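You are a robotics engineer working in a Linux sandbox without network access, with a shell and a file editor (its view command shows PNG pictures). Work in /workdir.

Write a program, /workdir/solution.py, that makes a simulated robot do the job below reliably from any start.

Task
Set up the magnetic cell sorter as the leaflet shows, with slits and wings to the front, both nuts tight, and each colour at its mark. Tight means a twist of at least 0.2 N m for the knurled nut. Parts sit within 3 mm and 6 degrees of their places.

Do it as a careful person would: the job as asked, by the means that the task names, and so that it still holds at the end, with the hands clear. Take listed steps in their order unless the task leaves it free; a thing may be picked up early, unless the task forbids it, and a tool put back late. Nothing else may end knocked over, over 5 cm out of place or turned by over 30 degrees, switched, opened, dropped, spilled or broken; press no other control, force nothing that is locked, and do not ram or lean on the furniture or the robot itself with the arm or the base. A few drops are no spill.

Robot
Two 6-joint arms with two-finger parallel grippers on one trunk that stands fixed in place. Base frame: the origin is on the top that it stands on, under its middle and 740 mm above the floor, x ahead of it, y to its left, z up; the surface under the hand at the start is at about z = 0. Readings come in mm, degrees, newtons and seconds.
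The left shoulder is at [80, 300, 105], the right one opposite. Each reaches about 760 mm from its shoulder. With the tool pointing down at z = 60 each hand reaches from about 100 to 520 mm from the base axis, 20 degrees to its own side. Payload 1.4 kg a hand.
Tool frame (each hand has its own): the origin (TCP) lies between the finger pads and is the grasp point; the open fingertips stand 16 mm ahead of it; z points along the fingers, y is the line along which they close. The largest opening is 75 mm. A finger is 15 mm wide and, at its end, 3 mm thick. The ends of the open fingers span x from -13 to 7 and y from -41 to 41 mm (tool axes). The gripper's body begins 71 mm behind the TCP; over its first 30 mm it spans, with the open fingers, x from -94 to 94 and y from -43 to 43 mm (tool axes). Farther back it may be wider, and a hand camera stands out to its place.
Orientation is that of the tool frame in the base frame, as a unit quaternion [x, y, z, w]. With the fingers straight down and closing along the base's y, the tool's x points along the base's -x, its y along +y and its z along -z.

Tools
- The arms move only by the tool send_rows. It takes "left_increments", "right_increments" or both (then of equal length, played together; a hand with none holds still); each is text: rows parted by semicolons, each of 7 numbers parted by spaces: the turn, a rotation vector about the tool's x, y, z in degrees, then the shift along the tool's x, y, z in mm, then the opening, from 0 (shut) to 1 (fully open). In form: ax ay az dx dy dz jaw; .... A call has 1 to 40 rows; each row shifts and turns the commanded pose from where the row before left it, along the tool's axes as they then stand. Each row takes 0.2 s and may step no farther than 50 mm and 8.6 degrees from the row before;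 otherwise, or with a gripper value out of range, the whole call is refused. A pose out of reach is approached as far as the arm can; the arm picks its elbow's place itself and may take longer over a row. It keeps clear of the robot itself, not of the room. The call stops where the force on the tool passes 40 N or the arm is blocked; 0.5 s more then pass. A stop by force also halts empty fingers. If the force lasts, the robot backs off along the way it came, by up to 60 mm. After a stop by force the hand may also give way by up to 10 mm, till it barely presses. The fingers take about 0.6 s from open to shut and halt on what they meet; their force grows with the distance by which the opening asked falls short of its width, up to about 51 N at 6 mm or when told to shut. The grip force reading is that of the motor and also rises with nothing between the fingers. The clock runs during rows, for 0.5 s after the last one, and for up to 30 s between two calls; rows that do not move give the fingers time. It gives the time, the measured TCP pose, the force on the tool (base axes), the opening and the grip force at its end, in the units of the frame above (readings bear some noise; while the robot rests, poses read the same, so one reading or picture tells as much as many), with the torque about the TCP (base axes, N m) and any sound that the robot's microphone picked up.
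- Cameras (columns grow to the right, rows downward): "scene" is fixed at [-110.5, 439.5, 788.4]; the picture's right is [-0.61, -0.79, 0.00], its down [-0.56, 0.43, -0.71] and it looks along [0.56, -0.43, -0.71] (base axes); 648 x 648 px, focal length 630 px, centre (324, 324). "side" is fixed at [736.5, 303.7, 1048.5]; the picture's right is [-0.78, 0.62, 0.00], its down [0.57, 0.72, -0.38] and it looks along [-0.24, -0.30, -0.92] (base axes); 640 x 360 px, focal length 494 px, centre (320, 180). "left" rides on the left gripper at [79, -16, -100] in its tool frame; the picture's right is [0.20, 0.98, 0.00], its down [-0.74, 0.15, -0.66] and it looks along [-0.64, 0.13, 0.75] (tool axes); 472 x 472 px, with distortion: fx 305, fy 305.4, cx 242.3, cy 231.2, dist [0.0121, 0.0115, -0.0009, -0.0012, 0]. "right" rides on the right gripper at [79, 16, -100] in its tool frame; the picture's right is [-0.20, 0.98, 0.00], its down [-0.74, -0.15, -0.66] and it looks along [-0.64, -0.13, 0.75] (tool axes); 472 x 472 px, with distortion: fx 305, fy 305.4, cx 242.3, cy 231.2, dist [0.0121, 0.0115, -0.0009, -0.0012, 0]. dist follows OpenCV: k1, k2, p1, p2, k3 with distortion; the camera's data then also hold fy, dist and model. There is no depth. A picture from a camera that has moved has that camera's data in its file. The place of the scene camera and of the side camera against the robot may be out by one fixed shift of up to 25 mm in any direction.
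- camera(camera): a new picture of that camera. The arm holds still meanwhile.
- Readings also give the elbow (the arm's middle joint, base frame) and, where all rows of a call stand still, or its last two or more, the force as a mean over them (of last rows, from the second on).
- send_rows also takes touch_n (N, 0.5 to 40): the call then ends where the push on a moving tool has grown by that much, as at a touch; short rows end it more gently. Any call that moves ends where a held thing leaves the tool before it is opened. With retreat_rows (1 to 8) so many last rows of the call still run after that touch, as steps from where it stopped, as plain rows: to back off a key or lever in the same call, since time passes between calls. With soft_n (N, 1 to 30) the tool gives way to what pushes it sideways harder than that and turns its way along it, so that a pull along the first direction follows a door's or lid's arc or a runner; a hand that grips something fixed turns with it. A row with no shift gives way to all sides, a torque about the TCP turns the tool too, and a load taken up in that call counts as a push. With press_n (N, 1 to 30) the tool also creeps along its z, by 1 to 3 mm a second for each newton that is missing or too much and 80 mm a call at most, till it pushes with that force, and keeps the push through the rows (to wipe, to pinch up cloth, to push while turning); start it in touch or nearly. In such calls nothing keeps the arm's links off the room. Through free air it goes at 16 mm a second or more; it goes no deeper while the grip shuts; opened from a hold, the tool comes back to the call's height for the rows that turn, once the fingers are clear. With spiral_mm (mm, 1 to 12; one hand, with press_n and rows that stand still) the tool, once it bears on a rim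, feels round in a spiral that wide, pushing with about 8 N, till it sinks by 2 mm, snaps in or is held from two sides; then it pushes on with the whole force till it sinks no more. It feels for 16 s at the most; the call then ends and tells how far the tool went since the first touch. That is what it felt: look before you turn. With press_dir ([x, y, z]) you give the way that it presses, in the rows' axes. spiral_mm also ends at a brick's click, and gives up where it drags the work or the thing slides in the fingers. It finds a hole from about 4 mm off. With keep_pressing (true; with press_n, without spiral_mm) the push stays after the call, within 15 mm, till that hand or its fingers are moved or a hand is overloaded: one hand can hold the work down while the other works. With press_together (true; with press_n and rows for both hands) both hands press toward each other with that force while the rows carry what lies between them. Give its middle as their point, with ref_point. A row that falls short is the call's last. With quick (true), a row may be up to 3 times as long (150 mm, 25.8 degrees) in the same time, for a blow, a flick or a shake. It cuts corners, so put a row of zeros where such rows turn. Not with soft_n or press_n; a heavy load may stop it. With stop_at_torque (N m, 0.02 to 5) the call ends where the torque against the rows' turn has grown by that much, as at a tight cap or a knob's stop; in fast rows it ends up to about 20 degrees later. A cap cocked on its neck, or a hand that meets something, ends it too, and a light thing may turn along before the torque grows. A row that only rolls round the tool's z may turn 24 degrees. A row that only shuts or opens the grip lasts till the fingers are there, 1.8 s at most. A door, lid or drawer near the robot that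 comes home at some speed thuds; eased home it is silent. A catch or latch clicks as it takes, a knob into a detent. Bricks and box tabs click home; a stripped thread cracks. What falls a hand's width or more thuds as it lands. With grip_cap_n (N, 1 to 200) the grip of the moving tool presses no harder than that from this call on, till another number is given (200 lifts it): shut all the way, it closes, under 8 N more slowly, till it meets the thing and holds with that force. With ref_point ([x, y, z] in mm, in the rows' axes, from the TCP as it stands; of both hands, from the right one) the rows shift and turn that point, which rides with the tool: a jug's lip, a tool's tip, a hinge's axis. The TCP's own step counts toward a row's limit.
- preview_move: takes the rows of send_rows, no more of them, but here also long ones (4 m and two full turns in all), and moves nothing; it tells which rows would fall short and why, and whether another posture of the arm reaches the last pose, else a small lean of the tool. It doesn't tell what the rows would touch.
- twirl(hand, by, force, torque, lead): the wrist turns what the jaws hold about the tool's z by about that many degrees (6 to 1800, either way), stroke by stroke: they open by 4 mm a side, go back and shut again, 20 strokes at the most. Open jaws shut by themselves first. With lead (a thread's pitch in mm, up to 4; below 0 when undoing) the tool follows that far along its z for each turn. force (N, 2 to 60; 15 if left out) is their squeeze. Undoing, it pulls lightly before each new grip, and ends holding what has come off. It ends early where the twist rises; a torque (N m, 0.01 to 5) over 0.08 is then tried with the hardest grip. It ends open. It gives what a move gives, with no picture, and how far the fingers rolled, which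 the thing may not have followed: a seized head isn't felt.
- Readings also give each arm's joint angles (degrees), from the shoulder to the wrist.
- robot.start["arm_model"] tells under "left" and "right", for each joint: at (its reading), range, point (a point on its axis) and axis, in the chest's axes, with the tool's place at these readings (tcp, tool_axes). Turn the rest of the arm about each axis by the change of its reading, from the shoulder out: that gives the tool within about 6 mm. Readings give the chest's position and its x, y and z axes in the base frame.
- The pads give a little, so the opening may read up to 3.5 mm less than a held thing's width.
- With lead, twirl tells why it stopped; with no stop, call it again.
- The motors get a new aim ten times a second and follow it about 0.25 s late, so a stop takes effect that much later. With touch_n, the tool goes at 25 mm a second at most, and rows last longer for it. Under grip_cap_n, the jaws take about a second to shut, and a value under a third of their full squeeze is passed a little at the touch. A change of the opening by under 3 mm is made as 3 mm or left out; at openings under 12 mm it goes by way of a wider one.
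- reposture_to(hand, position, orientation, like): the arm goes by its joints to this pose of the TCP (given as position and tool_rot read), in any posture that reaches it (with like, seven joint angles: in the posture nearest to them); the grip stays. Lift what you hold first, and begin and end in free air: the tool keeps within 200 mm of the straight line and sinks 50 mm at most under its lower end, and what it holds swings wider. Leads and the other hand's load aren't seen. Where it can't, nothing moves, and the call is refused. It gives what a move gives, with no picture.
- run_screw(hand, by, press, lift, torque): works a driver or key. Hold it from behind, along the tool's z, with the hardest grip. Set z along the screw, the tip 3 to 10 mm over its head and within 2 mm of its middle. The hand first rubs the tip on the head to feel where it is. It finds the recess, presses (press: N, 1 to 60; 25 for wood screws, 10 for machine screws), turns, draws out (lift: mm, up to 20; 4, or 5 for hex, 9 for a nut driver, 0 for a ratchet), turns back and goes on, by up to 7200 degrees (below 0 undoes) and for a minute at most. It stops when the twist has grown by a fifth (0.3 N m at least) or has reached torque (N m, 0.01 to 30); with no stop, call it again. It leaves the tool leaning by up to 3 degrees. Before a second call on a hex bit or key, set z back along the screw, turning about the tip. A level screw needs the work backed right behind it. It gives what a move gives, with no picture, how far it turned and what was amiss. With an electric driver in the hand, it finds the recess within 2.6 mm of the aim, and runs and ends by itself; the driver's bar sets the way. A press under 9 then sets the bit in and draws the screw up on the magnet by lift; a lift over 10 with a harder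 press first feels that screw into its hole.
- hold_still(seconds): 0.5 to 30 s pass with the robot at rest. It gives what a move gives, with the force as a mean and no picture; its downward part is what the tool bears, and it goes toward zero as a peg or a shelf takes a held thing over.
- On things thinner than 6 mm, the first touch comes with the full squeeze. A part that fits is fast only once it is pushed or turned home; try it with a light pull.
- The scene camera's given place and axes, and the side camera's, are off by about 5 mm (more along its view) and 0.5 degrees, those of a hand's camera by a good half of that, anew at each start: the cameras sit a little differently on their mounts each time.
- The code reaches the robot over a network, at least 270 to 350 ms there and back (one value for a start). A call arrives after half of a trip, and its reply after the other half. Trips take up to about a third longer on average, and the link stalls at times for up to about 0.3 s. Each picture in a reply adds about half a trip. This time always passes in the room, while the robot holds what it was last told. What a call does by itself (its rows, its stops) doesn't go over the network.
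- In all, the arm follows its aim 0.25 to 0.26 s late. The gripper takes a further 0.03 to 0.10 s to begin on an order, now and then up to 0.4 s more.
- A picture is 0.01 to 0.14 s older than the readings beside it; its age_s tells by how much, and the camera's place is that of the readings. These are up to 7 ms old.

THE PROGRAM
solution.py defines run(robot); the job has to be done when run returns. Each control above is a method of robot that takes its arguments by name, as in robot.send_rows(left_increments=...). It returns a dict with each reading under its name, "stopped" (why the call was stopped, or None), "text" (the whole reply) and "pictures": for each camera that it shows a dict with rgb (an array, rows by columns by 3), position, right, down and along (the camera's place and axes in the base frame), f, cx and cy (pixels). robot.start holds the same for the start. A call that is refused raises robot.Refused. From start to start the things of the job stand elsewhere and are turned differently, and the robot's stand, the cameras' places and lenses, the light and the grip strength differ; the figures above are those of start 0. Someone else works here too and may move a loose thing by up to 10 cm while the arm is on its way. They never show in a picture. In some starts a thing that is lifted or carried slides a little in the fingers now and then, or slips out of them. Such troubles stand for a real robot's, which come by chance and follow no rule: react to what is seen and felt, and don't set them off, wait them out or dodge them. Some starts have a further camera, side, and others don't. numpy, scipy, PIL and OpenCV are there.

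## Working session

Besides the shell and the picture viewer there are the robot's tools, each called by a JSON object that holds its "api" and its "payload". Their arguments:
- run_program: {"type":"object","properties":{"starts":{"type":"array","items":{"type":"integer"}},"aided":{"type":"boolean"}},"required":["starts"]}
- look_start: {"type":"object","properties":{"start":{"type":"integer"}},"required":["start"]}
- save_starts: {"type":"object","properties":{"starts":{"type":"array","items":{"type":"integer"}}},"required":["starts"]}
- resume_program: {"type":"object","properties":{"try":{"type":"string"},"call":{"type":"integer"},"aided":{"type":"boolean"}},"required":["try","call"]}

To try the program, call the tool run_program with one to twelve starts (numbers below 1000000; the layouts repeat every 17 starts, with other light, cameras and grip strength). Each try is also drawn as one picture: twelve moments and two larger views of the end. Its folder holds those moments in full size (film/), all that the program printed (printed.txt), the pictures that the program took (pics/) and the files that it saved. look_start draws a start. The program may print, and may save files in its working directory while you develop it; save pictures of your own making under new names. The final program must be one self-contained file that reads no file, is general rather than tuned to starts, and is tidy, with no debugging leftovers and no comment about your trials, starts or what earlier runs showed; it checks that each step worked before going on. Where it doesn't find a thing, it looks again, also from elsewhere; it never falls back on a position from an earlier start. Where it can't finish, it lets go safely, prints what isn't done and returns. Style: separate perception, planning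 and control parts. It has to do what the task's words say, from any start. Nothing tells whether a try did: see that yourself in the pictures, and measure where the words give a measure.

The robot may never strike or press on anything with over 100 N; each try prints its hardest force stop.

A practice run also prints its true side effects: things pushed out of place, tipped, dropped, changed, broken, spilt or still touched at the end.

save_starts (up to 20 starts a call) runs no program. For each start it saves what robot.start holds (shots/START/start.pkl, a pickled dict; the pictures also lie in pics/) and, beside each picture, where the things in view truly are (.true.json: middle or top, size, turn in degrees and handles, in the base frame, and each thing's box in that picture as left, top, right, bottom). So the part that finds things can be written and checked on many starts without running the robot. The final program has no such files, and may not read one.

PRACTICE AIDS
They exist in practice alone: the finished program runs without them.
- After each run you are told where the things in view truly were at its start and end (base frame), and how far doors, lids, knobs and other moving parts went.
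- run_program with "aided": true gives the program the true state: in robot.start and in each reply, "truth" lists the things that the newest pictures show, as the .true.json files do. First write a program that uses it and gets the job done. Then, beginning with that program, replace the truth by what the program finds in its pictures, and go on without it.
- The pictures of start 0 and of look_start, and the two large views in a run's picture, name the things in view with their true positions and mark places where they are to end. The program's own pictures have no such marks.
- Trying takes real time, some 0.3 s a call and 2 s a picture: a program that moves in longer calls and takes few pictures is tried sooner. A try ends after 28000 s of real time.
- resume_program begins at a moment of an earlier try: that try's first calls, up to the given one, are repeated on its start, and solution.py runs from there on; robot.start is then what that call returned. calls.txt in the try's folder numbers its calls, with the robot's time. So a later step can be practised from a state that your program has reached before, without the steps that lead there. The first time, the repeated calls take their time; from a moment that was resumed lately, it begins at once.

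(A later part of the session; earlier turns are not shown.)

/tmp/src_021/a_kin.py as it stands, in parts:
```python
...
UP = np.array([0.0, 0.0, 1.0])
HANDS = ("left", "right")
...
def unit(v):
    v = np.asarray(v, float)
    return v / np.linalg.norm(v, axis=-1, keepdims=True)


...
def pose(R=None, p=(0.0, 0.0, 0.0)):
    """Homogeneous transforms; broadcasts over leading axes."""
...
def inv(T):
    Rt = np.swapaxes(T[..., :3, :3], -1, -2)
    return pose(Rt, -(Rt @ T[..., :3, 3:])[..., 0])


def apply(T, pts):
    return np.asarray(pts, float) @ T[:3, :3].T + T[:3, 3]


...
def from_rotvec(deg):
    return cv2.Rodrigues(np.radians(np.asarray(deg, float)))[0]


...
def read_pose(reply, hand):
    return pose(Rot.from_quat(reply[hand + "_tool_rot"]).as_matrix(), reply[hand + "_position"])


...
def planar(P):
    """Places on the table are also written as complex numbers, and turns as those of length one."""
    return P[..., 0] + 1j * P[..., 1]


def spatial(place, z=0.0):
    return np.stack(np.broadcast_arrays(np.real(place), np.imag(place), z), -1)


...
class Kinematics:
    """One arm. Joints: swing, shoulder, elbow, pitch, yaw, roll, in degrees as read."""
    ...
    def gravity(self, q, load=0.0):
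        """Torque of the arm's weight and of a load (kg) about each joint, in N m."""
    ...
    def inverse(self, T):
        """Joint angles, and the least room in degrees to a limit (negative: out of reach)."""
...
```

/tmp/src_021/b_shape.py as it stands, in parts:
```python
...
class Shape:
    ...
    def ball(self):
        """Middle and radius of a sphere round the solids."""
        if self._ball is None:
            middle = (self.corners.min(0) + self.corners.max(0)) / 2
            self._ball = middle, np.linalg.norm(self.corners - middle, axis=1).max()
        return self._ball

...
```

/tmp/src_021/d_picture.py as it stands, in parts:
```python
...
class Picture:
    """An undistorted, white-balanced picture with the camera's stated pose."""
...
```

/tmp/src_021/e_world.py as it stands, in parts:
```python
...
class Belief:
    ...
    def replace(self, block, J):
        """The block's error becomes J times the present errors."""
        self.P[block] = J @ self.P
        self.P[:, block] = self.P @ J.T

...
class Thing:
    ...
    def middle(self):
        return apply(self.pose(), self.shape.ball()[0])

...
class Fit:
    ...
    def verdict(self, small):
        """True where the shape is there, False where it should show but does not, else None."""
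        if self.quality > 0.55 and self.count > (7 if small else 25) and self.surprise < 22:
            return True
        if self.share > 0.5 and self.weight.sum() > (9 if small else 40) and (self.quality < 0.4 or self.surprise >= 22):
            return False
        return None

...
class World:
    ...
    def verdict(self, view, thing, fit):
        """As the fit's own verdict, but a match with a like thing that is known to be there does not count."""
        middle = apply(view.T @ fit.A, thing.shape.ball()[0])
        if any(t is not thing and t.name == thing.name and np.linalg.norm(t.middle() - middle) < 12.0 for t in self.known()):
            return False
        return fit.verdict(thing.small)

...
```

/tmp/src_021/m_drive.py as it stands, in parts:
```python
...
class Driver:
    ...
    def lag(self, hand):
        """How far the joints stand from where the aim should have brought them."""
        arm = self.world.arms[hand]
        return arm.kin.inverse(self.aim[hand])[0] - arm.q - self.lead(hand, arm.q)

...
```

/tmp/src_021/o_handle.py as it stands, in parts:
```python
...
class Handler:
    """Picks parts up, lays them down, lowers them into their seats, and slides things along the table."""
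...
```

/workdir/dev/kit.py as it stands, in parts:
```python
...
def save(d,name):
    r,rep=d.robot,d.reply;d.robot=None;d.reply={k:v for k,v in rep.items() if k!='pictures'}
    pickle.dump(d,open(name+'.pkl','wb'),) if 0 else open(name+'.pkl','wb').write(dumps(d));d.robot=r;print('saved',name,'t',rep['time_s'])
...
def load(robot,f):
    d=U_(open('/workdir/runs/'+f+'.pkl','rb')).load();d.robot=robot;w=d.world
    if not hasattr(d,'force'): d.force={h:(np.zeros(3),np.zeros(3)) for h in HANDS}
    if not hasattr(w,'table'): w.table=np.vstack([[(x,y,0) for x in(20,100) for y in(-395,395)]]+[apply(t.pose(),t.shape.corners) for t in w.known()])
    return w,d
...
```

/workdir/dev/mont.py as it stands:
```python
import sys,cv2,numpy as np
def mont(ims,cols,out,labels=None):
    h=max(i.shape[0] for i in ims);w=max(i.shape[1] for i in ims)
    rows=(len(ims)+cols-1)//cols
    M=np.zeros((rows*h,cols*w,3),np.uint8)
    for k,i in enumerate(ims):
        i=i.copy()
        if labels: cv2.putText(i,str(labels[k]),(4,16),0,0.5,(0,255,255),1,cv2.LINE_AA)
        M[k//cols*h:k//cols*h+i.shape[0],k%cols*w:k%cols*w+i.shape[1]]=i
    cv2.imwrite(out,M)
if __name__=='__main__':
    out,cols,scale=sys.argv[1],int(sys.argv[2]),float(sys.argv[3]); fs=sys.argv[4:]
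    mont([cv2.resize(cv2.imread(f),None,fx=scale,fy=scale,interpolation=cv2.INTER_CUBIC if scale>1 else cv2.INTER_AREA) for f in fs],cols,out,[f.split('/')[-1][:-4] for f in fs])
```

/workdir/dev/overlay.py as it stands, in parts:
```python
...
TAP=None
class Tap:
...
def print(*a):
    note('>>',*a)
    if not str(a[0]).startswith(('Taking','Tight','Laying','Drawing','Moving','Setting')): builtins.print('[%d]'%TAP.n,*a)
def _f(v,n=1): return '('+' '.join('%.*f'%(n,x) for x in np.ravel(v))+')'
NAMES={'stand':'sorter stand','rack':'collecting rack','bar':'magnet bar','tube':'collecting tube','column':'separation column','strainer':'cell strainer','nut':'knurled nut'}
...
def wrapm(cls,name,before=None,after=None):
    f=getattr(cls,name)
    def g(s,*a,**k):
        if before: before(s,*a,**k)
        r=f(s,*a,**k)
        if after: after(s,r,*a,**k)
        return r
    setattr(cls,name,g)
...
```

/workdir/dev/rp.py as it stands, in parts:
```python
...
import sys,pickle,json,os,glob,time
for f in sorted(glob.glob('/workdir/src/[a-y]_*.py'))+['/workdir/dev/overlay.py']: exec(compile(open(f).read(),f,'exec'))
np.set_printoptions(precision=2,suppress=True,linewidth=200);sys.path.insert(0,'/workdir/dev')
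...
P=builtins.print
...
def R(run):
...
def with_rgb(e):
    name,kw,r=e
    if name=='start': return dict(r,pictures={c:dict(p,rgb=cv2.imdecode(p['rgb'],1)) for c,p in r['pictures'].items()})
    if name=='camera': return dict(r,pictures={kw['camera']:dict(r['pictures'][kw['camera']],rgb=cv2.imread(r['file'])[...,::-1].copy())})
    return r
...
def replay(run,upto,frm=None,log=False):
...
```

View /tmp/m.png

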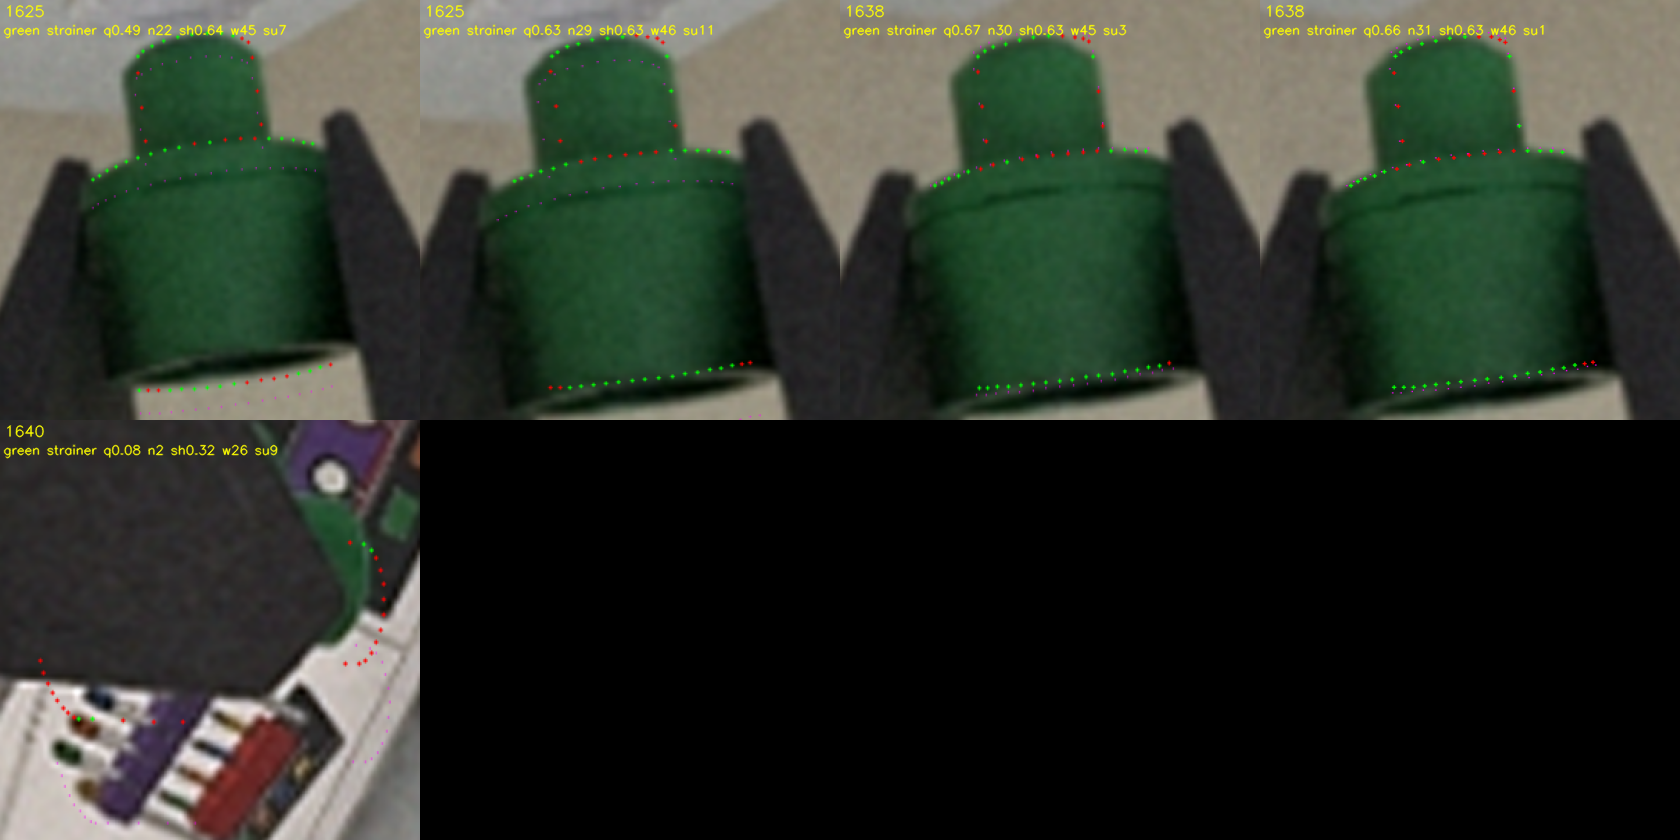

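```bash
cd /workdir; cat > /tmp/q6.py <<'E'
src=open('/workdir/dev/rp.py').read().replace("/workdir/src/","/tmp/src_021/")
exec(src)
import builtins
rows=[]
def align(w):
    """rigid map from truth to belief, from the states' fixed things"""
    A=[];B=[]
    for t in (w.stand,w.bar,w.rack,*w.tubes,*w.strainers):
        if t.known and not t.held:
            c=[x for x in TR.values() if x['name']==NAMES[t.kind]]
            if c:
                x=min(c,key=lambda x:np.linalg.norm(t.middle()-x['centre']))
                if np.linalg.norm(t.middle()-x['centre'])<22: A.append(x['centre']);B.append(t.middle())
    A,B=planar(np.array(A)),planar(np.array(B))
    for _ in range(2):
        r=np.sum(np.conj(A-A.mean())*(B-B.mean()));r/=abs(r)
        f=lambda p:(p-a0)*r+b0;a0,b0=A.mean(),B.mean()
        e=abs(f(A)-B);k=e<max(2.5,2*np.median(e));A,B=A[k],B[k]
    return lambda p:spatial(f(planar(np.array(p))),p[2])
TR={}
oi=Handler.inspect
def insp(s,hand,thing,support=None):
    before=thing.local.copy();v=oi(s,hand,thing,support)
    T=TAP.truth;T=T['things'] if isinstance(T,dict) else T
    c=[x for x in T if x['name']==NAMES[thing.kind]]
    if c and not getattr(thing,'_seen',0):
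        f=align(s.world);x=min(c,key=lambda x:np.linalg.norm(thing.middle()-x['centre']));true=f(x['centre'])
        A=s.world.arms[hand].pose();ahead=unit(np.cross(UP,A[:3,1]));ahead*=np.sign(ahead@A[:3,2]+1e-3);Fm=np.array([ahead,np.cross(UP,ahead),UP])
        m=thing.shape.ball()[0];e0=Fm@(true-apply(A@before,m));e1=Fm@(true-thing.middle())
        tl=np.degrees(np.arccos(np.clip((A@before)[2,2],-1,1)));tl1=np.degrees(np.arccos(np.clip(thing.pose()[2,2],-1,1)))
        P(RUN[4:],TAP.n,thing.kind,str(v.verdict.get(thing))[0],'prior',_f(e0),'post',_f(e1),'tilt %.0f %.0f true %.0f'%(tl,tl1,x['tilt']))
    thing._seen=1
    return v
Handler.inspect=insp
wrapm(Handler,'pick',before=lambda s,h,t,g:setattr(t,'_seen',0))
def upd(s,v,c):
    T=TAP.truth;T=T['things'] if isinstance(T,dict) else T
    for x in T or (): TR[x.get('id') or x['name']+str(np.round(np.array(x['centre'])/15))]=x
wrapm(Driver,'picture',after=upd)
RUN=sys.argv[1]
builtins_print=builtins.print
replay(RUN,100000,0)
E
(for r in 021_start2 021_start9 021_start14; do OMP_NUM_THREADS=1 timeout 500 python /tmp/q6.py $r; done > /tmp/o1.txt 2>&1 &) ; for r in 021_start12 021_start1 021_start15; do OMP_NUM_THREADS=1 timeout 180 python /tmp/q6.py $r; done > /tmp/o2.txt 2>&1; cat /tmp/o1.txt /tmp/o2.txt | grep -v "^\[" | sort -k3,3 -s | cut -c1-110
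```

```text
start2 290 bar T prior (3.3 -1.1 -0.1) post (2.8 -0.6 -0.7) tilt 2 2 true 2
start2 313 bar T prior (4.3 -0.4 -1.3) post (2.7 -1.0 -0.3) tilt 1 1 true 1
start9 171 bar T prior (1.7 -0.5 -0.5) post (1.2 -0.5 0.8) tilt 1 1 true 1
start14 210 bar T prior (3.2 -0.3 -0.7) post (1.7 -0.2 -0.4) tilt 2 2 true 1
start14 230 bar T prior (2.0 0.2 0.6) post (1.1 -0.0 0.7) tilt 1 1 true 1
start12 402 bar T prior (1.0 0.1 0.8) post (0.8 -0.0 0.4) tilt 1 1 true 1
start1 442 bar T prior (2.0 0.5 -0.4) post (1.2 0.8 -0.2) tilt 3 2 true 2
start1 463 bar T prior (2.8 0.4 0.3) post (1.9 0.2 0.3) tilt 1 1 true 1
start15 276 bar T prior (0.1 -0.1 1.3) post (1.1 -0.2 -0.3) tilt 2 2 true 2
start2 782 column T prior (1.1 0.5 1.8) post (-1.9 0.8 1.6) tilt 1 1 true 1
start2 809 column T prior (-0.4 -0.0 -0.2) post (-0.6 0.4 -0.0) tilt 1 1 true 2
start2 837 column T prior (0.3 -1.2 -0.6) post (0.7 -0.9 0.1) tilt 2 1 true 2
start2 863 column T prior (1.1 0.5 0.0) post (0.1 1.0 1.0) tilt 1 1 true 1
start9 559 column T prior (2.7 1.5 0.9) post (1.5 1.2 0.4) tilt 2 2 true 3
start9 584 column T prior (-0.9 -0.7 0.3) post (-0.6 -0.4 1.3) tilt 1 1 true 1
start9 611 column T prior (2.2 1.2 -0.0) post (1.9 1.2 0.2) tilt 0 0 true 1
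start9 634 column T prior (-0.9 -0.2 0.1) post (-0.1 -0.1 1.6) tilt 1 1 true 1
start9 657 column T prior (-2.4 -1.0 -0.9) post (-1.1 -0.9 1.1) tilt 1 1 true 1
start9 679 column T prior (-0.6 -0.3 -0.8) post (-0.6 -0.1 0.9) tilt 1 1 true 1
start14 640 column T prior (1.0 -1.0 1.1) post (0.7 -1.1 1.0) tilt 1 2 true 0
start14 664 column T prior (1.9 -0.3 1.2) post (1.8 -0.1 1.2) tilt 1 1 true 1
start12 806 column T prior (0.8 0.1 0.5) post (0.2 0.4 1.3) tilt 1 2 true 2
start12 834 column T prior (0.9 -0.1 0.3) post (-1.1 0.2 2.5) tilt 1 2 true 1
start12 1025 column T prior (0.4 0.3 0.2) post (-1.1 0.7 2.2) tilt 1 1 true 2
start12 1292 column T prior (1.3 0.2 0.4) post (-0.9 0.3 2.1) tilt 1 2 true 0
start12 1569 column T prior (1.5 0.4 1.1) post (1.7 0.8 1.8) tilt 1 1 true 1
start12 1624 column T prior (-1.8 -0.5 0.2) post (-3.4 -0.2 2.4) tilt 1 2 true 1
start1 917 column T prior (4.1 -0.8 1.9) post (1.1 -0.7 1.5) tilt 2 4 true 2
start1 938 column T prior (2.9 -0.7 1.0) post (1.2 -0.8 1.3) tilt 2 2 true 1
start1 965 column T prior (1.2 -0.1 1.2) post (-0.1 -0.6 1.0) tilt 2 2 true 1
start1 1001 column T prior (2.1 -0.6 1.2) post (1.4 -0.4 0.9) tilt 2 2 true 2
start15 677 column T prior (1.5 -1.0 -0.6) post (0.7 -0.9 -0.3) tilt 1 1 true 2
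start2 362 nut T prior (255.3 4.9 -28.0) post (255.1 4.7 -28.0) tilt 0 0 true 0
start2 382 nut T prior (-1.2 -243.4 -159.2) post (-1.7 -243.3 -159.9) tilt 1 1 true 0
start2 609 nut T prior (2.2 0.8 0.6) post (1.7 0.4 0.8) tilt 0 1 true 1
start9 213 nut T prior (351.9 -66.3 -165.8) post (351.9 -66.1 -165.4) tilt 0 1 true 0
start9 385 nut T prior (3.6 -0.1 -0.6) post (2.8 -0.5 -0.5) tilt 0 0 true 1
start14 263 nut T prior (0.2 -0.8 1.3) post (-0.0 -1.0 0.9) tilt 0 1 true 0
start14 436 nut T prior (-0.1 -0.6 1.0) post (-0.3 -0.7 0.6) tilt 1 1 true 0
start12 432 nut T prior (0.6 0.0 -0.2) post (0.5 0.2 0.5) tilt 1 1 true 1
start12 630 nut T prior (1.0 0.3 1.2) post (0.4 0.2 0.1) tilt 0 1 true 1
start1 511 nut T prior (1.6 -1.5 1.7) post (0.9 -1.7 0.5) tilt 0 1 true 0
start1 720 nut T prior (184.5 61.2 -27.6) post (184.4 61.5 -27.2) tilt 0 1 true 0
start15 308 nut T prior (3.1 0.5 -0.6) post (2.4 0.2 -0.5) tilt 0 1 true 1
start15 505 nut T prior (-158.8 -114.9 -21.0) post (-159.1 -114.9 -21.7) tilt 0 1 true 0
start2 72 rack T prior (-0.4 -0.7 0.0) post (-1.3 -0.7 -0.2) tilt 2 2 true 2
start2 129 rack T prior (2.1 -0.2 0.1) post (1.0 -0.5 1.2) tilt 1 1 true 1
start9 61 rack T prior (0.8 -1.0 0.5) post (0.3 -0.7 -0.2) tilt 0 0 true 0
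start14 87 rack T prior (1.5 0.3 0.3) post (0.6 0.4 1.0) tilt 2 3 true 2
start14 109 rack T prior (1.4 -0.8 0.8) post (0.8 -1.1 0.8) tilt 0 0 true 1
start12 184 rack T prior (1.4 -0.1 0.7) post (-0.8 -0.4 0.2) tilt 2 2 true 2
start12 202 rack T prior (2.7 0.7 0.9) post (2.0 0.3 0.2) tilt 0 1 true 0
start1 124 rack T prior (1.4 -0.1 -0.3) post (0.8 -0.1 -0.7) tilt 1 2 true 2
start1 145 rack T prior (0.7 -0.0 0.2) post (0.5 -0.1 0.5) tilt 0 0 true 0
start15 130 rack T prior (1.9 0.7 1.7) post (1.1 0.1 0.9) tilt 1 0 true 0
start2 892 strainer F prior (0.6 0.2 1.6) post (0.6 0.2 1.6) tilt 1 1 true 2
start2 915 strainer N prior (1.3 0.1 0.6) post (1.3 0.1 0.6) tilt 1 1 true 1
start2 941 strainer T prior (0.9 0.2 0.1) post (0.9 0.1 0.5) tilt 1 2 true 1
start2 957 strainer T prior (1.1 -0.4 -0.5) post (1.4 -0.4 -0.1) tilt 1 3 true 2
start9 723 strainer T prior (-2.2 -0.5 0.9) post (-1.7 -0.3 2.1) tilt 2 1 true 2
start9 743 strainer T prior (-0.7 0.0 0.4) post (-0.7 0.2 1.2) tilt 1 1 true 1
start9 764 strainer T prior (-0.6 -0.2 -0.5) post (-0.4 0.1 0.8) tilt 1 1 true 1
start9 782 strainer T prior (-0.0 -0.1 0.0) post (0.3 0.2 1.1) tilt 2 1 true 2
start12 54 strainer T prior (0.3 0.3 0.5) post (-0.0 0.5 0.4) tilt 0 2 true 1
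start12 1667 strainer N prior (0.5 -0.2 -0.0) post (0.5 -0.2 -0.0) tilt 1 1 true 1
start12 1687 strainer T prior (0.6 -0.4 0.7) post (0.5 -0.4 0.9) tilt 2 3 true 2
start12 1711 strainer T prior (-0.9 -0.8 1.1) post (-0.9 -0.8 1.2) tilt 1 3 true 1
start12 1730 strainer T prior (-0.2 -0.5 0.3) post (-0.4 -0.4 0.2) tilt 0 1 true 1
start1 1026 strainer F prior (3.8 -0.7 2.4) post (3.8 -0.7 2.4) tilt 1 1 true 1
start1 1052 strainer T prior (0.8 -1.0 2.0) post (0.6 -1.0 1.5) tilt 1 1 true 1
start1 1072 strainer T prior (1.9 -0.3 2.2) post (1.3 -0.4 1.5) tilt 1 1 true 2
start1 1099 strainer T prior (3.5 0.6 2.2) post (2.0 0.6 0.3) tilt 88 90 true 91
start1 1117 strainer T prior (3.7 -1.6 1.5) post (3.6 -1.4 1.3) tilt 91 92 true 90
start1 1138 strainer T prior (-2.6 -0.2 0.6) post (-2.0 -0.4 -0.2) tilt 0 1 true 2
start2 153 tube T prior (0.3 -0.4 0.5) post (0.1 -0.4 -0.2) tilt 1 1 true 2
start2 194 tube T prior (-0.1 -0.1 -0.4) post (0.5 -0.1 -0.3) tilt 1 2 true 1
start2 220 tube T prior (1.1 0.1 0.3) post (0.7 0.0 0.0) tilt 1 1 true 1
start2 249 tube T prior (0.8 -0.2 1.0) post (0.4 -0.2 0.2) tilt 1 1 true 2
start9 78 tube T prior (-0.8 -0.3 1.5) post (-0.1 -0.3 1.5) tilt 0 1 true 0
start9 97 tube T prior (0.0 0.3 -0.3) post (-0.0 0.4 -0.1) tilt 0 0 true 1
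start9 126 tube T prior (0.9 0.6 -0.0) post (0.1 0.4 -0.1) tilt 1 0 true 1
start9 149 tube T prior (0.5 0.8 0.7) post (0.6 0.7 0.8) tilt 0 1 true 0
start14 126 tube T prior (0.3 -0.6 0.2) post (0.7 -0.6 -0.0) tilt 1 1 true 1
start14 145 tube T prior (0.8 -0.2 0.4) post (0.4 -0.3 0.0) tilt 2 2 true 2
start14 167 tube T prior (0.0 -0.6 0.8) post (-0.4 -0.6 0.4) tilt 1 1 true 1
start14 191 tube T prior (0.6 0.3 0.7) post (0.2 0.2 0.6) tilt 1 1 true 1
start12 299 tube T prior (0.5 1.3 0.6) post (0.1 1.2 0.0) tilt 1 1 true 1
start12 327 tube T prior (0.3 -0.0 0.4) post (-0.0 0.2 0.3) tilt 1 1 true 1
start12 349 tube T prior (-0.1 -0.0 0.8) post (-0.4 -0.0 0.8) tilt 1 0 true 0
start12 375 tube T prior (0.6 -0.2 0.3) post (0.5 0.0 0.5) tilt 1 0 true 1
start1 162 tube T prior (0.4 0.4 0.6) post (0.3 0.4 0.2) tilt 1 1 true 1
start1 279 tube T prior (0.7 0.7 -0.1) post (0.7 0.7 -0.1) tilt 1 1 true 1
start1 298 tube T prior (1.3 -0.4 1.5) post (0.3 -0.4 0.5) tilt 1 2 true 1
start1 322 tube T prior (1.7 -0.2 0.8) post (0.1 -0.4 0.1) tilt 1 1 true 0
start1 347 tube T prior (0.7 -0.2 0.8) post (0.2 -0.2 -0.4) tilt 1 1 true 1
start15 154 tube T prior (-0.8 -0.5 -0.1) post (-0.7 -0.5 -0.1) tilt 0 1 true 0
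start15 181 tube T prior (-0.1 -0.1 0.3) post (0.0 -0.1 0.3) tilt 0 0 true 1
start15 206 tube T prior (-0.3 0.8 0.4) post (-0.4 0.7 0.5) tilt 0 0 true 1
start15 247 tube T prior (-0.3 -0.0 0.9) post (-0.2 0.0 1.1) tilt 1 1 true 0
```

```bash
cd /workdir; cat > /tmp/q7.py <<'E'
exec(open('/workdir/dev/rp.py').read())
rows=[]
for run in sorted(os.path.basename(p) for p in glob.glob('/workdir/runs/02[01]_*')):
    L=R(run);K={h:Kinematics(h) for h in HANDS};aim={h:read_pose(L[0][2],h) for h in HANDS};last={h:aim[h] for h in HANDS};good={h:True for h in HANDS}
    mount={h:inv(aim[h])@Picture(h,with_rgb(L[0])['pictures'][h]).stated for h in HANDS}
    for n in sorted(L):
        name,kw,r=L[n]
        if 'refused' in r: continue
        if name=='reposture_to': aim[kw['hand']]=pose(Rot.from_quat(kw['orientation']).as_matrix(),kw['position']);good[kw['hand']]=True
        if name=='send_rows':
            h='left' if 'left_increments' in kw else 'right';A=[]
            for row in kw[h+'_increments'].split(';'):
                v=np.array(row.split(),float);aim[h]=aim[h]@pose(from_rotvec(v[:3]),v[3:6]);A.append(aim[h])
            if r['stopped'] or 'out of reach' in r['text']: aim[h]=read_pose(r,h);good[h]=False
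            elif good[h] and len(A)>=4 and r[h+'_grip_force']<3 and r[h+'_position'][2]>45:
                qa=K[h].inverse(np.array(A[-3:]))[0];q=K[h].inverse(read_pose(r,h))[0];qp=np.full(6,np.nan)
                nx=L.get(n+1)
                if nx and nx[0]=='camera' and nx[1]['camera']==h:
                    p=nx[2]['pictures'][h];T=pose(np.array([p['right'],p['down'],p['along']]).T,p['position']);U,_,V=np.linalg.svd(T[:3,:3]);T[:3,:3]=U@V
                    qp=K[h].inverse(T@inv(mount[h]))[0]
                rows.append(np.concatenate([q,qa[2]-q,qa[2]-qa[1],qa[1]-qa[0],K[h].gravity(q),qp-q,[int(run.split('start')[1])+100*(h=='left')]]))
        if name!='camera' and name!='start':
            for h in HANDS: last[h]=read_pose(r,h)
np.save('/tmp/lag.npy',rows)
E
OMP_NUM_THREADS=1 python /tmp/q7.py; cat > /tmp/q8.py <<'E'
import numpy as np
np.set_printoptions(precision=2,suppress=True,linewidth=200)
D=np.load('/tmp/lag.npy');q,lag,d1,d2,g,dp=(D[:,6*i:6*i+6] for i in range(6));print(len(D))
for j in range(6):
    print('joint',j+1)
    edges=np.unique(np.percentile(np.abs(g[:,j]),[0,15,35,55,75,90,97,100]))
    if len(edges)<3: edges=np.array([-1,1.])
    for a,b in zip(edges,edges[1:]):
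        k=(np.abs(g[:,j])>=a)&(np.abs(g[:,j])<=b)&(q[:,2]>38)
        p=k&(d1[:,j]>.08)&(d2[:,j]>.15);m=k&(d1[:,j]<-.08)&(d2[:,j]<-.15)
        if p.sum()>4 and m.sum()>4:
            P_,M=np.median(lag[p,j]),np.median(lag[m,j]);print('  |g| %.1f-%.1f n %d %d  band %.2f offset %.2f  spread %.2f %.2f'%(a,b,p.sum(),m.sum(),(P_-M)/2,(P_+M)/2,1.48*np.median(abs(lag[p,j]-P_)),1.48*np.median(abs(lag[m,j]-M))))
k=np.isfinite(dp[:,0])
for a,b in ((22,30),(30,34),(34,38),(38,42),(42,50),(50,60),(60,170)):
    s=k&(q[:,2]>a)&(q[:,2]<=b)&(q[:,1]>35);e=np.abs(dp[s]).max(1);print(a,b,s.sum(),np.percentile(e,[50,80,95,100]) if s.any() else '')
E
python /tmp/q8.py
```

```text
2199
joint 1
  |g| -1.0-1.0 n 843 823  band 0.25 offset -0.00  spread 0.18 0.29
joint 2
  |g| 1.3-2.4 n 17 286  band 0.22 offset -0.13  spread 0.39 0.36
  |g| 2.4-4.6 n 164 223  band 0.52 offset -0.10  spread 0.37 0.35
  |g| 4.6-7.8 n 316 88  band 0.72 offset -0.16  spread 0.41 0.39
  |g| 7.8-10.5 n 337 73  band 0.95 offset -0.16  spread 0.40 0.28
  |g| 10.5-11.7 n 148 133  band 0.96 offset -0.19  spread 0.52 0.24
  |g| 11.7-12.5 n 70 30  band 0.94 offset 0.05  spread 0.36 0.34
  |g| 12.5-13.5 n 31 19  band 1.18 offset -0.06  spread 0.33 0.52
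joint 3
  |g| 2.8-4.6 n 87 207  band 0.45 offset -0.09  spread 0.45 0.78
  |g| 4.6-5.0 n 225 157  band 0.51 offset -0.11  spread 0.41 0.60
  |g| 5.0-5.3 n 100 299  band 0.67 offset -0.23  spread 0.48 0.71
  |g| 5.3-5.7 n 181 211  band 0.56 offset -0.15  spread 0.67 0.77
  |g| 5.7-5.9 n 131 152  band 0.51 offset 0.05  spread 0.58 0.65
  |g| 5.9-6.0 n 78 62  band 0.51 offset -0.19  spread 0.47 0.48
  |g| 6.0-6.3 n 26 34  band 0.40 offset -0.43  spread 0.80 0.35
joint 4
  |g| 0.0-0.3 n 221 98  band 0.54 offset 0.10  spread 0.53 0.46
  |g| 0.3-0.6 n 217 116  band 0.62 offset 0.12  spread 0.64 0.47
  |g| 0.6-0.8 n 212 76  band 0.55 offset 0.16  spread 0.52 0.39
  |g| 0.8-1.0 n 237 138  band 0.74 offset 0.04  spread 0.85 0.75
  |g| 1.0-1.2 n 161 128  band 0.56 offset 0.10  spread 0.46 0.52
  |g| 1.2-1.4 n 119 25  band 0.65 offset 0.11  spread 0.53 0.33
joint 5
  |g| 0.0-0.0 n 180 87  band 0.42 offset -0.01  spread 0.38 0.33
  |g| 0.0-0.1 n 116 114  band 0.49 offset -0.01  spread 0.37 0.27
  |g| 0.1-0.2 n 148 128  band 0.55 offset -0.02  spread 0.31 0.24
  |g| 0.2-0.3 n 154 196  band 0.55 offset -0.06  spread 0.26 0.35
  |g| 0.3-0.4 n 90 178  band 0.43 offset -0.07  spread 0.19 0.22
  |g| 0.4-0.4 n 42 42  band 0.50 offset -0.05  spread 0.21 0.19
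joint 6
  |g| 0.0-0.0 n 103 146  band 0.39 offset 0.05  spread 0.33 0.31
  |g| 0.0-0.0 n 150 190  band 0.39 offset 0.08  spread 0.43 0.45
  |g| 0.0-0.0 n 127 227  band 0.40 offset -0.01  spread 0.35 0.38
  |g| 0.0-0.0 n 161 130  band 0.47 offset 0.07  spread 0.29 0.32
  |g| 0.0-0.0 n 130 143  band 0.49 offset -0.08  spread 0.25 0.26
  |g| 0.0-0.0 n 67 58  band 0.42 offset 0.04  spread 0.15 0.24
  |g| 0.0-0.0 n 33 20  band 0.48 offset 0.02  spread 0.20 0.26
22 30 1 [1.45 1.45 1.45 1.45]
30 34 15 [0.91 1.01 1.83 2.71]
34 38 29 [0.63 0.89 1.66 1.84]
38 42 26 [0.51 0.88 1.07 1.26]
42 50 88 [0.32 0.62 0.98 1.58]
50 60 121 [0.29 0.61 0.86 1.05]
60 170 175 [0.31 0.51 0.65 0.85]
```

```bash
cd /workdir; cat > /tmp/q7.py <<'E'
exec(open('/workdir/dev/rp.py').read())
rows=[]
for run in sorted(os.path.basename(p) for p in glob.glob('/workdir/runs/02[01]_*')):
    L=R(run);K={h:Kinematics(h) for h in HANDS};aim={h:read_pose(L[0][2],h) for h in HANDS};last={h:aim[h] for h in HANDS};good={h:True for h in HANDS};jaw={h:1 for h in HANDS}
    for n in sorted(L):
        name,kw,r=L[n]
        if 'refused' in r: continue
        if name=='reposture_to': aim[kw['hand']]=pose(Rot.from_quat(kw['orientation']).as_matrix(),kw['position']);good[kw['hand']]=True
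        if name=='send_rows':
            h='left' if 'left_increments' in kw else 'right';A=[];a0=aim[h]
            for row in kw[h+'_increments'].split(';'):
                v=np.array(row.split(),float);aim[h]=aim[h]@pose(from_rotvec(v[:3]),v[3:6]);A.append(aim[h])
            if r['stopped'] or 'out of reach' in r['text']: aim[h]=read_pose(r,h);good[h]=False
            elif good[h] and len(A)==1 and v[6]==jaw[h] and (r[h+'_grip_force']<3 or r[h+'_gripper_width']<24):
                qa=K[h].inverse(A[-1])[0];q=K[h].inverse(read_pose(r,h))[0];q0=K[h].inverse(last[h])[0]
                rows.append(np.concatenate([q,qa-q,q-q0,qa-q0,K[h].gravity(q),[int(run.split('start')[1])+100*(h=='left')]]))
            jaw[h]=v[6]
        if name!='camera' and name!='start':
            for h in HANDS: last[h]=read_pose(r,h)
np.save('/tmp/lag1.npy',rows)
E
OMP_NUM_THREADS=1 python /tmp/q7.py; cat > /tmp/q8.py <<'E'
import numpy as np
np.set_printoptions(precision=2,suppress=True,linewidth=200)
D=np.load('/tmp/lag1.npy');q,lag,mv,ask,g=(D[:,6*i:6*i+6] for i in range(5));print(len(D))
def show(j,k,label):
    p=k&(mv[:,j]>.15)&(ask[:,j]>0);m=k&(mv[:,j]<-.15)&(ask[:,j]<0)
    if p.sum()>3 and m.sum()>3:
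        P_,M=np.median(lag[p,j]),np.median(lag[m,j])
        st=k&(abs(mv[:,j])<.07)
        print('  %s n %d %d  band %.2f offset %.2f  spread %.2f %.2f | stuck at up to %.2f %.2f'%(label,p.sum(),m.sum(),(P_-M)/2,(P_+M)/2,1.48*np.median(abs(lag[p,j]-P_)),1.48*np.median(abs(lag[m,j]-M)),*np.percentile(lag[st,j],[97,3])))
for j in range(6):
    print('joint',j+1)
    edges=np.unique(np.percentile(np.abs(g[:,j]),[0,15,35,55,75,90,100])) if j in(1,2,3) else np.array([-1,9.])
    for a,b in zip(edges,edges[1:]): show(j,(np.abs(g[:,j])>=a)&(np.abs(g[:,j])<=b)&(q[:,2]>45),'|g| %.1f-%.1f'%(a,b))
    if j in (1,2,3):
        for a,b in ((22,34),(34,39),(39,45),(45,55),(55,70),(70,100),(100,170)): show(j,(q[:,2]>a)&(q[:,2]<=b),'J3 %d-%d'%(a,b))
# per arm
for j in (1,2):
    out=[]
    for a in np.unique(D[:,-1]):
        k=(D[:,-1]==a)&(q[:,2]>45);p=k&(mv[:,j]>.15)&(ask[:,j]>0);m=k&(mv[:,j]<-.15)&(ask[:,j]<0)
        b=(.25+.07*abs(g[:,1])) if j==1 else .55+0*g[:,1]
        if p.sum()>8 and m.sum()>8: out.append('%d:%.2f/%.2f'%(a,np.median((lag[:,j]/b)[p]),np.median((lag[:,j]/b)[m])))
    print(' '.join(out))
E
python /tmp/q8.py
```

```text
3077
joint 1
  |g| -1.0-9.0 n 226 201  band 0.16 offset 0.06  spread 0.36 0.29 | stuck at up to 0.66 -0.45
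joint 2
  |g| 1.4-4.3 n 55 93  band 0.59 offset 0.28  spread 0.57 0.49 | stuck at up to 1.45 -0.95
  |g| 4.3-7.1 n 76 59  band 0.69 offset -0.02  spread 0.63 0.34 | stuck at up to 1.45 -1.04
  |g| 7.1-8.6 n 46 89  band 0.78 offset -0.24  spread 0.49 0.43 | stuck at up to 0.97 -1.68
  |g| 8.6-10.3 n 66 59  band 0.63 offset -0.17  spread 0.42 0.59 | stuck at up to 1.05 -1.69
  |g| 10.3-12.5 n 45 39  band 0.64 offset 0.03  spread 0.50 0.92 | stuck at up to 1.12 -1.71
  J3 22-34 n 10 9  band 0.76 offset 0.04  spread 1.08 0.59 | stuck at up to 3.46 -1.39
  J3 34-39 n 34 9  band 0.76 offset -0.07  spread 0.31 0.14 | stuck at up to 1.18 -1.10
  J3 39-45 n 40 28  band 0.73 offset -0.17  spread 0.44 0.38 | stuck at up to 1.34 -0.97
  J3 45-55 n 44 41  band 0.82 offset -0.19  spread 0.64 0.82 | stuck at up to 1.61 -1.75
  J3 55-70 n 62 74  band 0.77 offset -0.39  spread 0.54 0.49 | stuck at up to 0.83 -1.75
  J3 70-100 n 112 98  band 0.74 offset -0.03  spread 0.55 0.40 | stuck at up to 1.29 -1.26
  J3 100-170 n 86 127  band 0.61 offset 0.11  spread 0.56 0.57 | stuck at up to 1.38 -1.12
joint 3
  |g| 2.9-5.1 n 24 57  band 0.23 offset -0.02  spread 0.47 0.50 | stuck at up to 0.83 -1.95
  |g| 5.1-5.3 n 50 74  band 0.11 offset -0.21  spread 0.24 0.74 | stuck at up to 1.02 -2.16
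  |g| 5.3-5.5 n 56 93  band 0.47 offset 0.21  spread 0.58 0.53 | stuck at up to 1.08 -2.59
  |g| 5.5-5.7 n 69 75  band 0.44 offset -0.05  spread 0.52 0.92 | stuck at up to 1.09 -2.56
  |g| 5.7-5.9 n 30 32  band 0.35 offset -0.36  spread 0.25 0.71 | stuck at up to 1.00 -2.31
  |g| 5.9-6.3 n 7 22  band 0.06 offset -0.19  spread 0.58 0.35 | stuck at up to 0.44 -1.92
  J3 22-34 n 9 6  band 0.16 offset -0.42  spread 0.34 0.55 | stuck at up to -0.44 -5.88
  J3 34-39 n 35 20  band -0.02 offset -0.14  spread 0.24 0.65 | stuck at up to 0.72 -0.27
  J3 39-45 n 64 45  band -0.02 offset -0.16  spread 0.59 0.54 | stuck at up to 0.81 -1.23
  J3 45-55 n 71 53  band 0.16 offset 0.23  spread 0.60 0.34 | stuck at up to 1.66 -2.98
  J3 55-70 n 73 99  band 0.19 offset 0.11  spread 0.58 0.34 | stuck at up to 1.12 -1.55
  J3 70-100 n 55 144  band 0.36 offset -0.26  spread 0.34 0.92 | stuck at up to 0.72 -2.50
  J3 100-170 n 36 57  band 0.46 offset -0.43  spread 0.46 1.01 | stuck at up to 0.89 -2.21
joint 4
  |g| 0.0-0.3 n 89 58  band 0.44 offset -0.10  spread 0.57 0.52 | stuck at up to 1.17 -0.82
  |g| 0.3-0.7 n 95 106  band 0.33 offset -0.02  spread 0.60 0.56 | stuck at up to 1.15 -0.77
  |g| 0.7-0.9 n 115 92  band 0.45 offset 0.13  spread 0.69 0.61 | stuck at up to 1.70 -0.74
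  |g| 0.9-1.0 n 88 96  band 0.43 offset 0.11  spread 0.58 0.51 | stuck at up to 1.61 -0.71
  |g| 1.0-1.2 n 63 93  band 0.20 offset 0.11  spread 0.42 0.37 | stuck at up to 1.05 -0.82
  |g| 1.2-1.6 n 13 29  band 0.30 offset -0.13  spread 0.37 0.36 | stuck at up to 1.64 -1.03
  J3 22-34 n 9 12  band 0.05 offset 0.32  spread 0.68 0.90 | stuck at up to 0.63 -0.51
  J3 34-39 n 26 39  band 0.33 offset 0.04  spread 0.78 0.50 | stuck at up to 0.79 -0.84
  J3 39-45 n 43 66  band 0.20 offset -0.12  spread 0.50 0.40 | stuck at up to 1.00 -0.39
  J3 45-55 n 79 79  band 0.16 offset 0.11  spread 0.62 0.49 | stuck at up to 1.23 -0.91
  J3 55-70 n 110 113  band 0.18 offset -0.02  spread 0.37 0.42 | stuck at up to 1.24 -0.77
  J3 70-100 n 168 131  band 0.39 offset 0.18  spread 0.64 0.38 | stuck at up to 1.39 -0.71
  J3 100-170 n 106 151  band 0.63 offset 0.06  spread 0.56 0.42 | stuck at up to 1.51 -0.83
joint 5
  |g| -1.0-9.0 n 398 329  band 0.39 offset -0.02  spread 0.32 0.38 | stuck at up to 0.72 -0.59
joint 6
  |g| -1.0-9.0 n 678 610  band 0.34 offset 0.09  spread 0.42 0.35 | stuck at up to 1.08 -0.61
1:0.62/-1.02 2:0.46/-0.46 4:0.42/-0.95 6:0.93/-0.28 11:0.57/-1.38 14:1.57/-0.61 15:0.28/-1.58 112:1.96/-0.06
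4:-0.19/-0.26 6:0.22/-2.40 11:-0.11/-1.06 15:0.97/0.20
```

```bash
cd /workdir && wc -l src/*.py && ls dev
```

```text
   219 src/a_kin.py
   161 src/b_shape.py
   164 src/c_parts.py
   114 src/d_picture.py
   523 src/e_world.py
   391 src/f_find.py
   178 src/g_room.py
   247 src/h_grips.py
   117 src/i_rake.py
   276 src/j_stand.py
    62 src/k_vantage.py
   163 src/m_drive.py
   179 src/n_move.py
   287 src/o_handle.py
   278 src/p_job.py
  3359 total
build.sh
cache
cache.py
cal1.py
cal2.py
cal_common.py
col.py
common.py
devlib.py
dims.py
dry.py
dryall.sh
e1.py
e2.py
e3.py
e4.py
e5.py
err1.py
err2.py
errdata.pkl
fing.py
fitkin.py
fr1.py
kit.py
kp.py
layouts.py
lg.sh
m1.py
m2.py
mont.py
off.py
overlay.py
plan.py
prior.py
rp.py
sub.py
sv.py
t1.py
t2.py
t_kin.py
tri.py
x1.py
x10.py
x11.py
x2.py
x3.py
x4.py
x5.py
x6.py
x7.py
x8.py
x9.py
zoom.py
```

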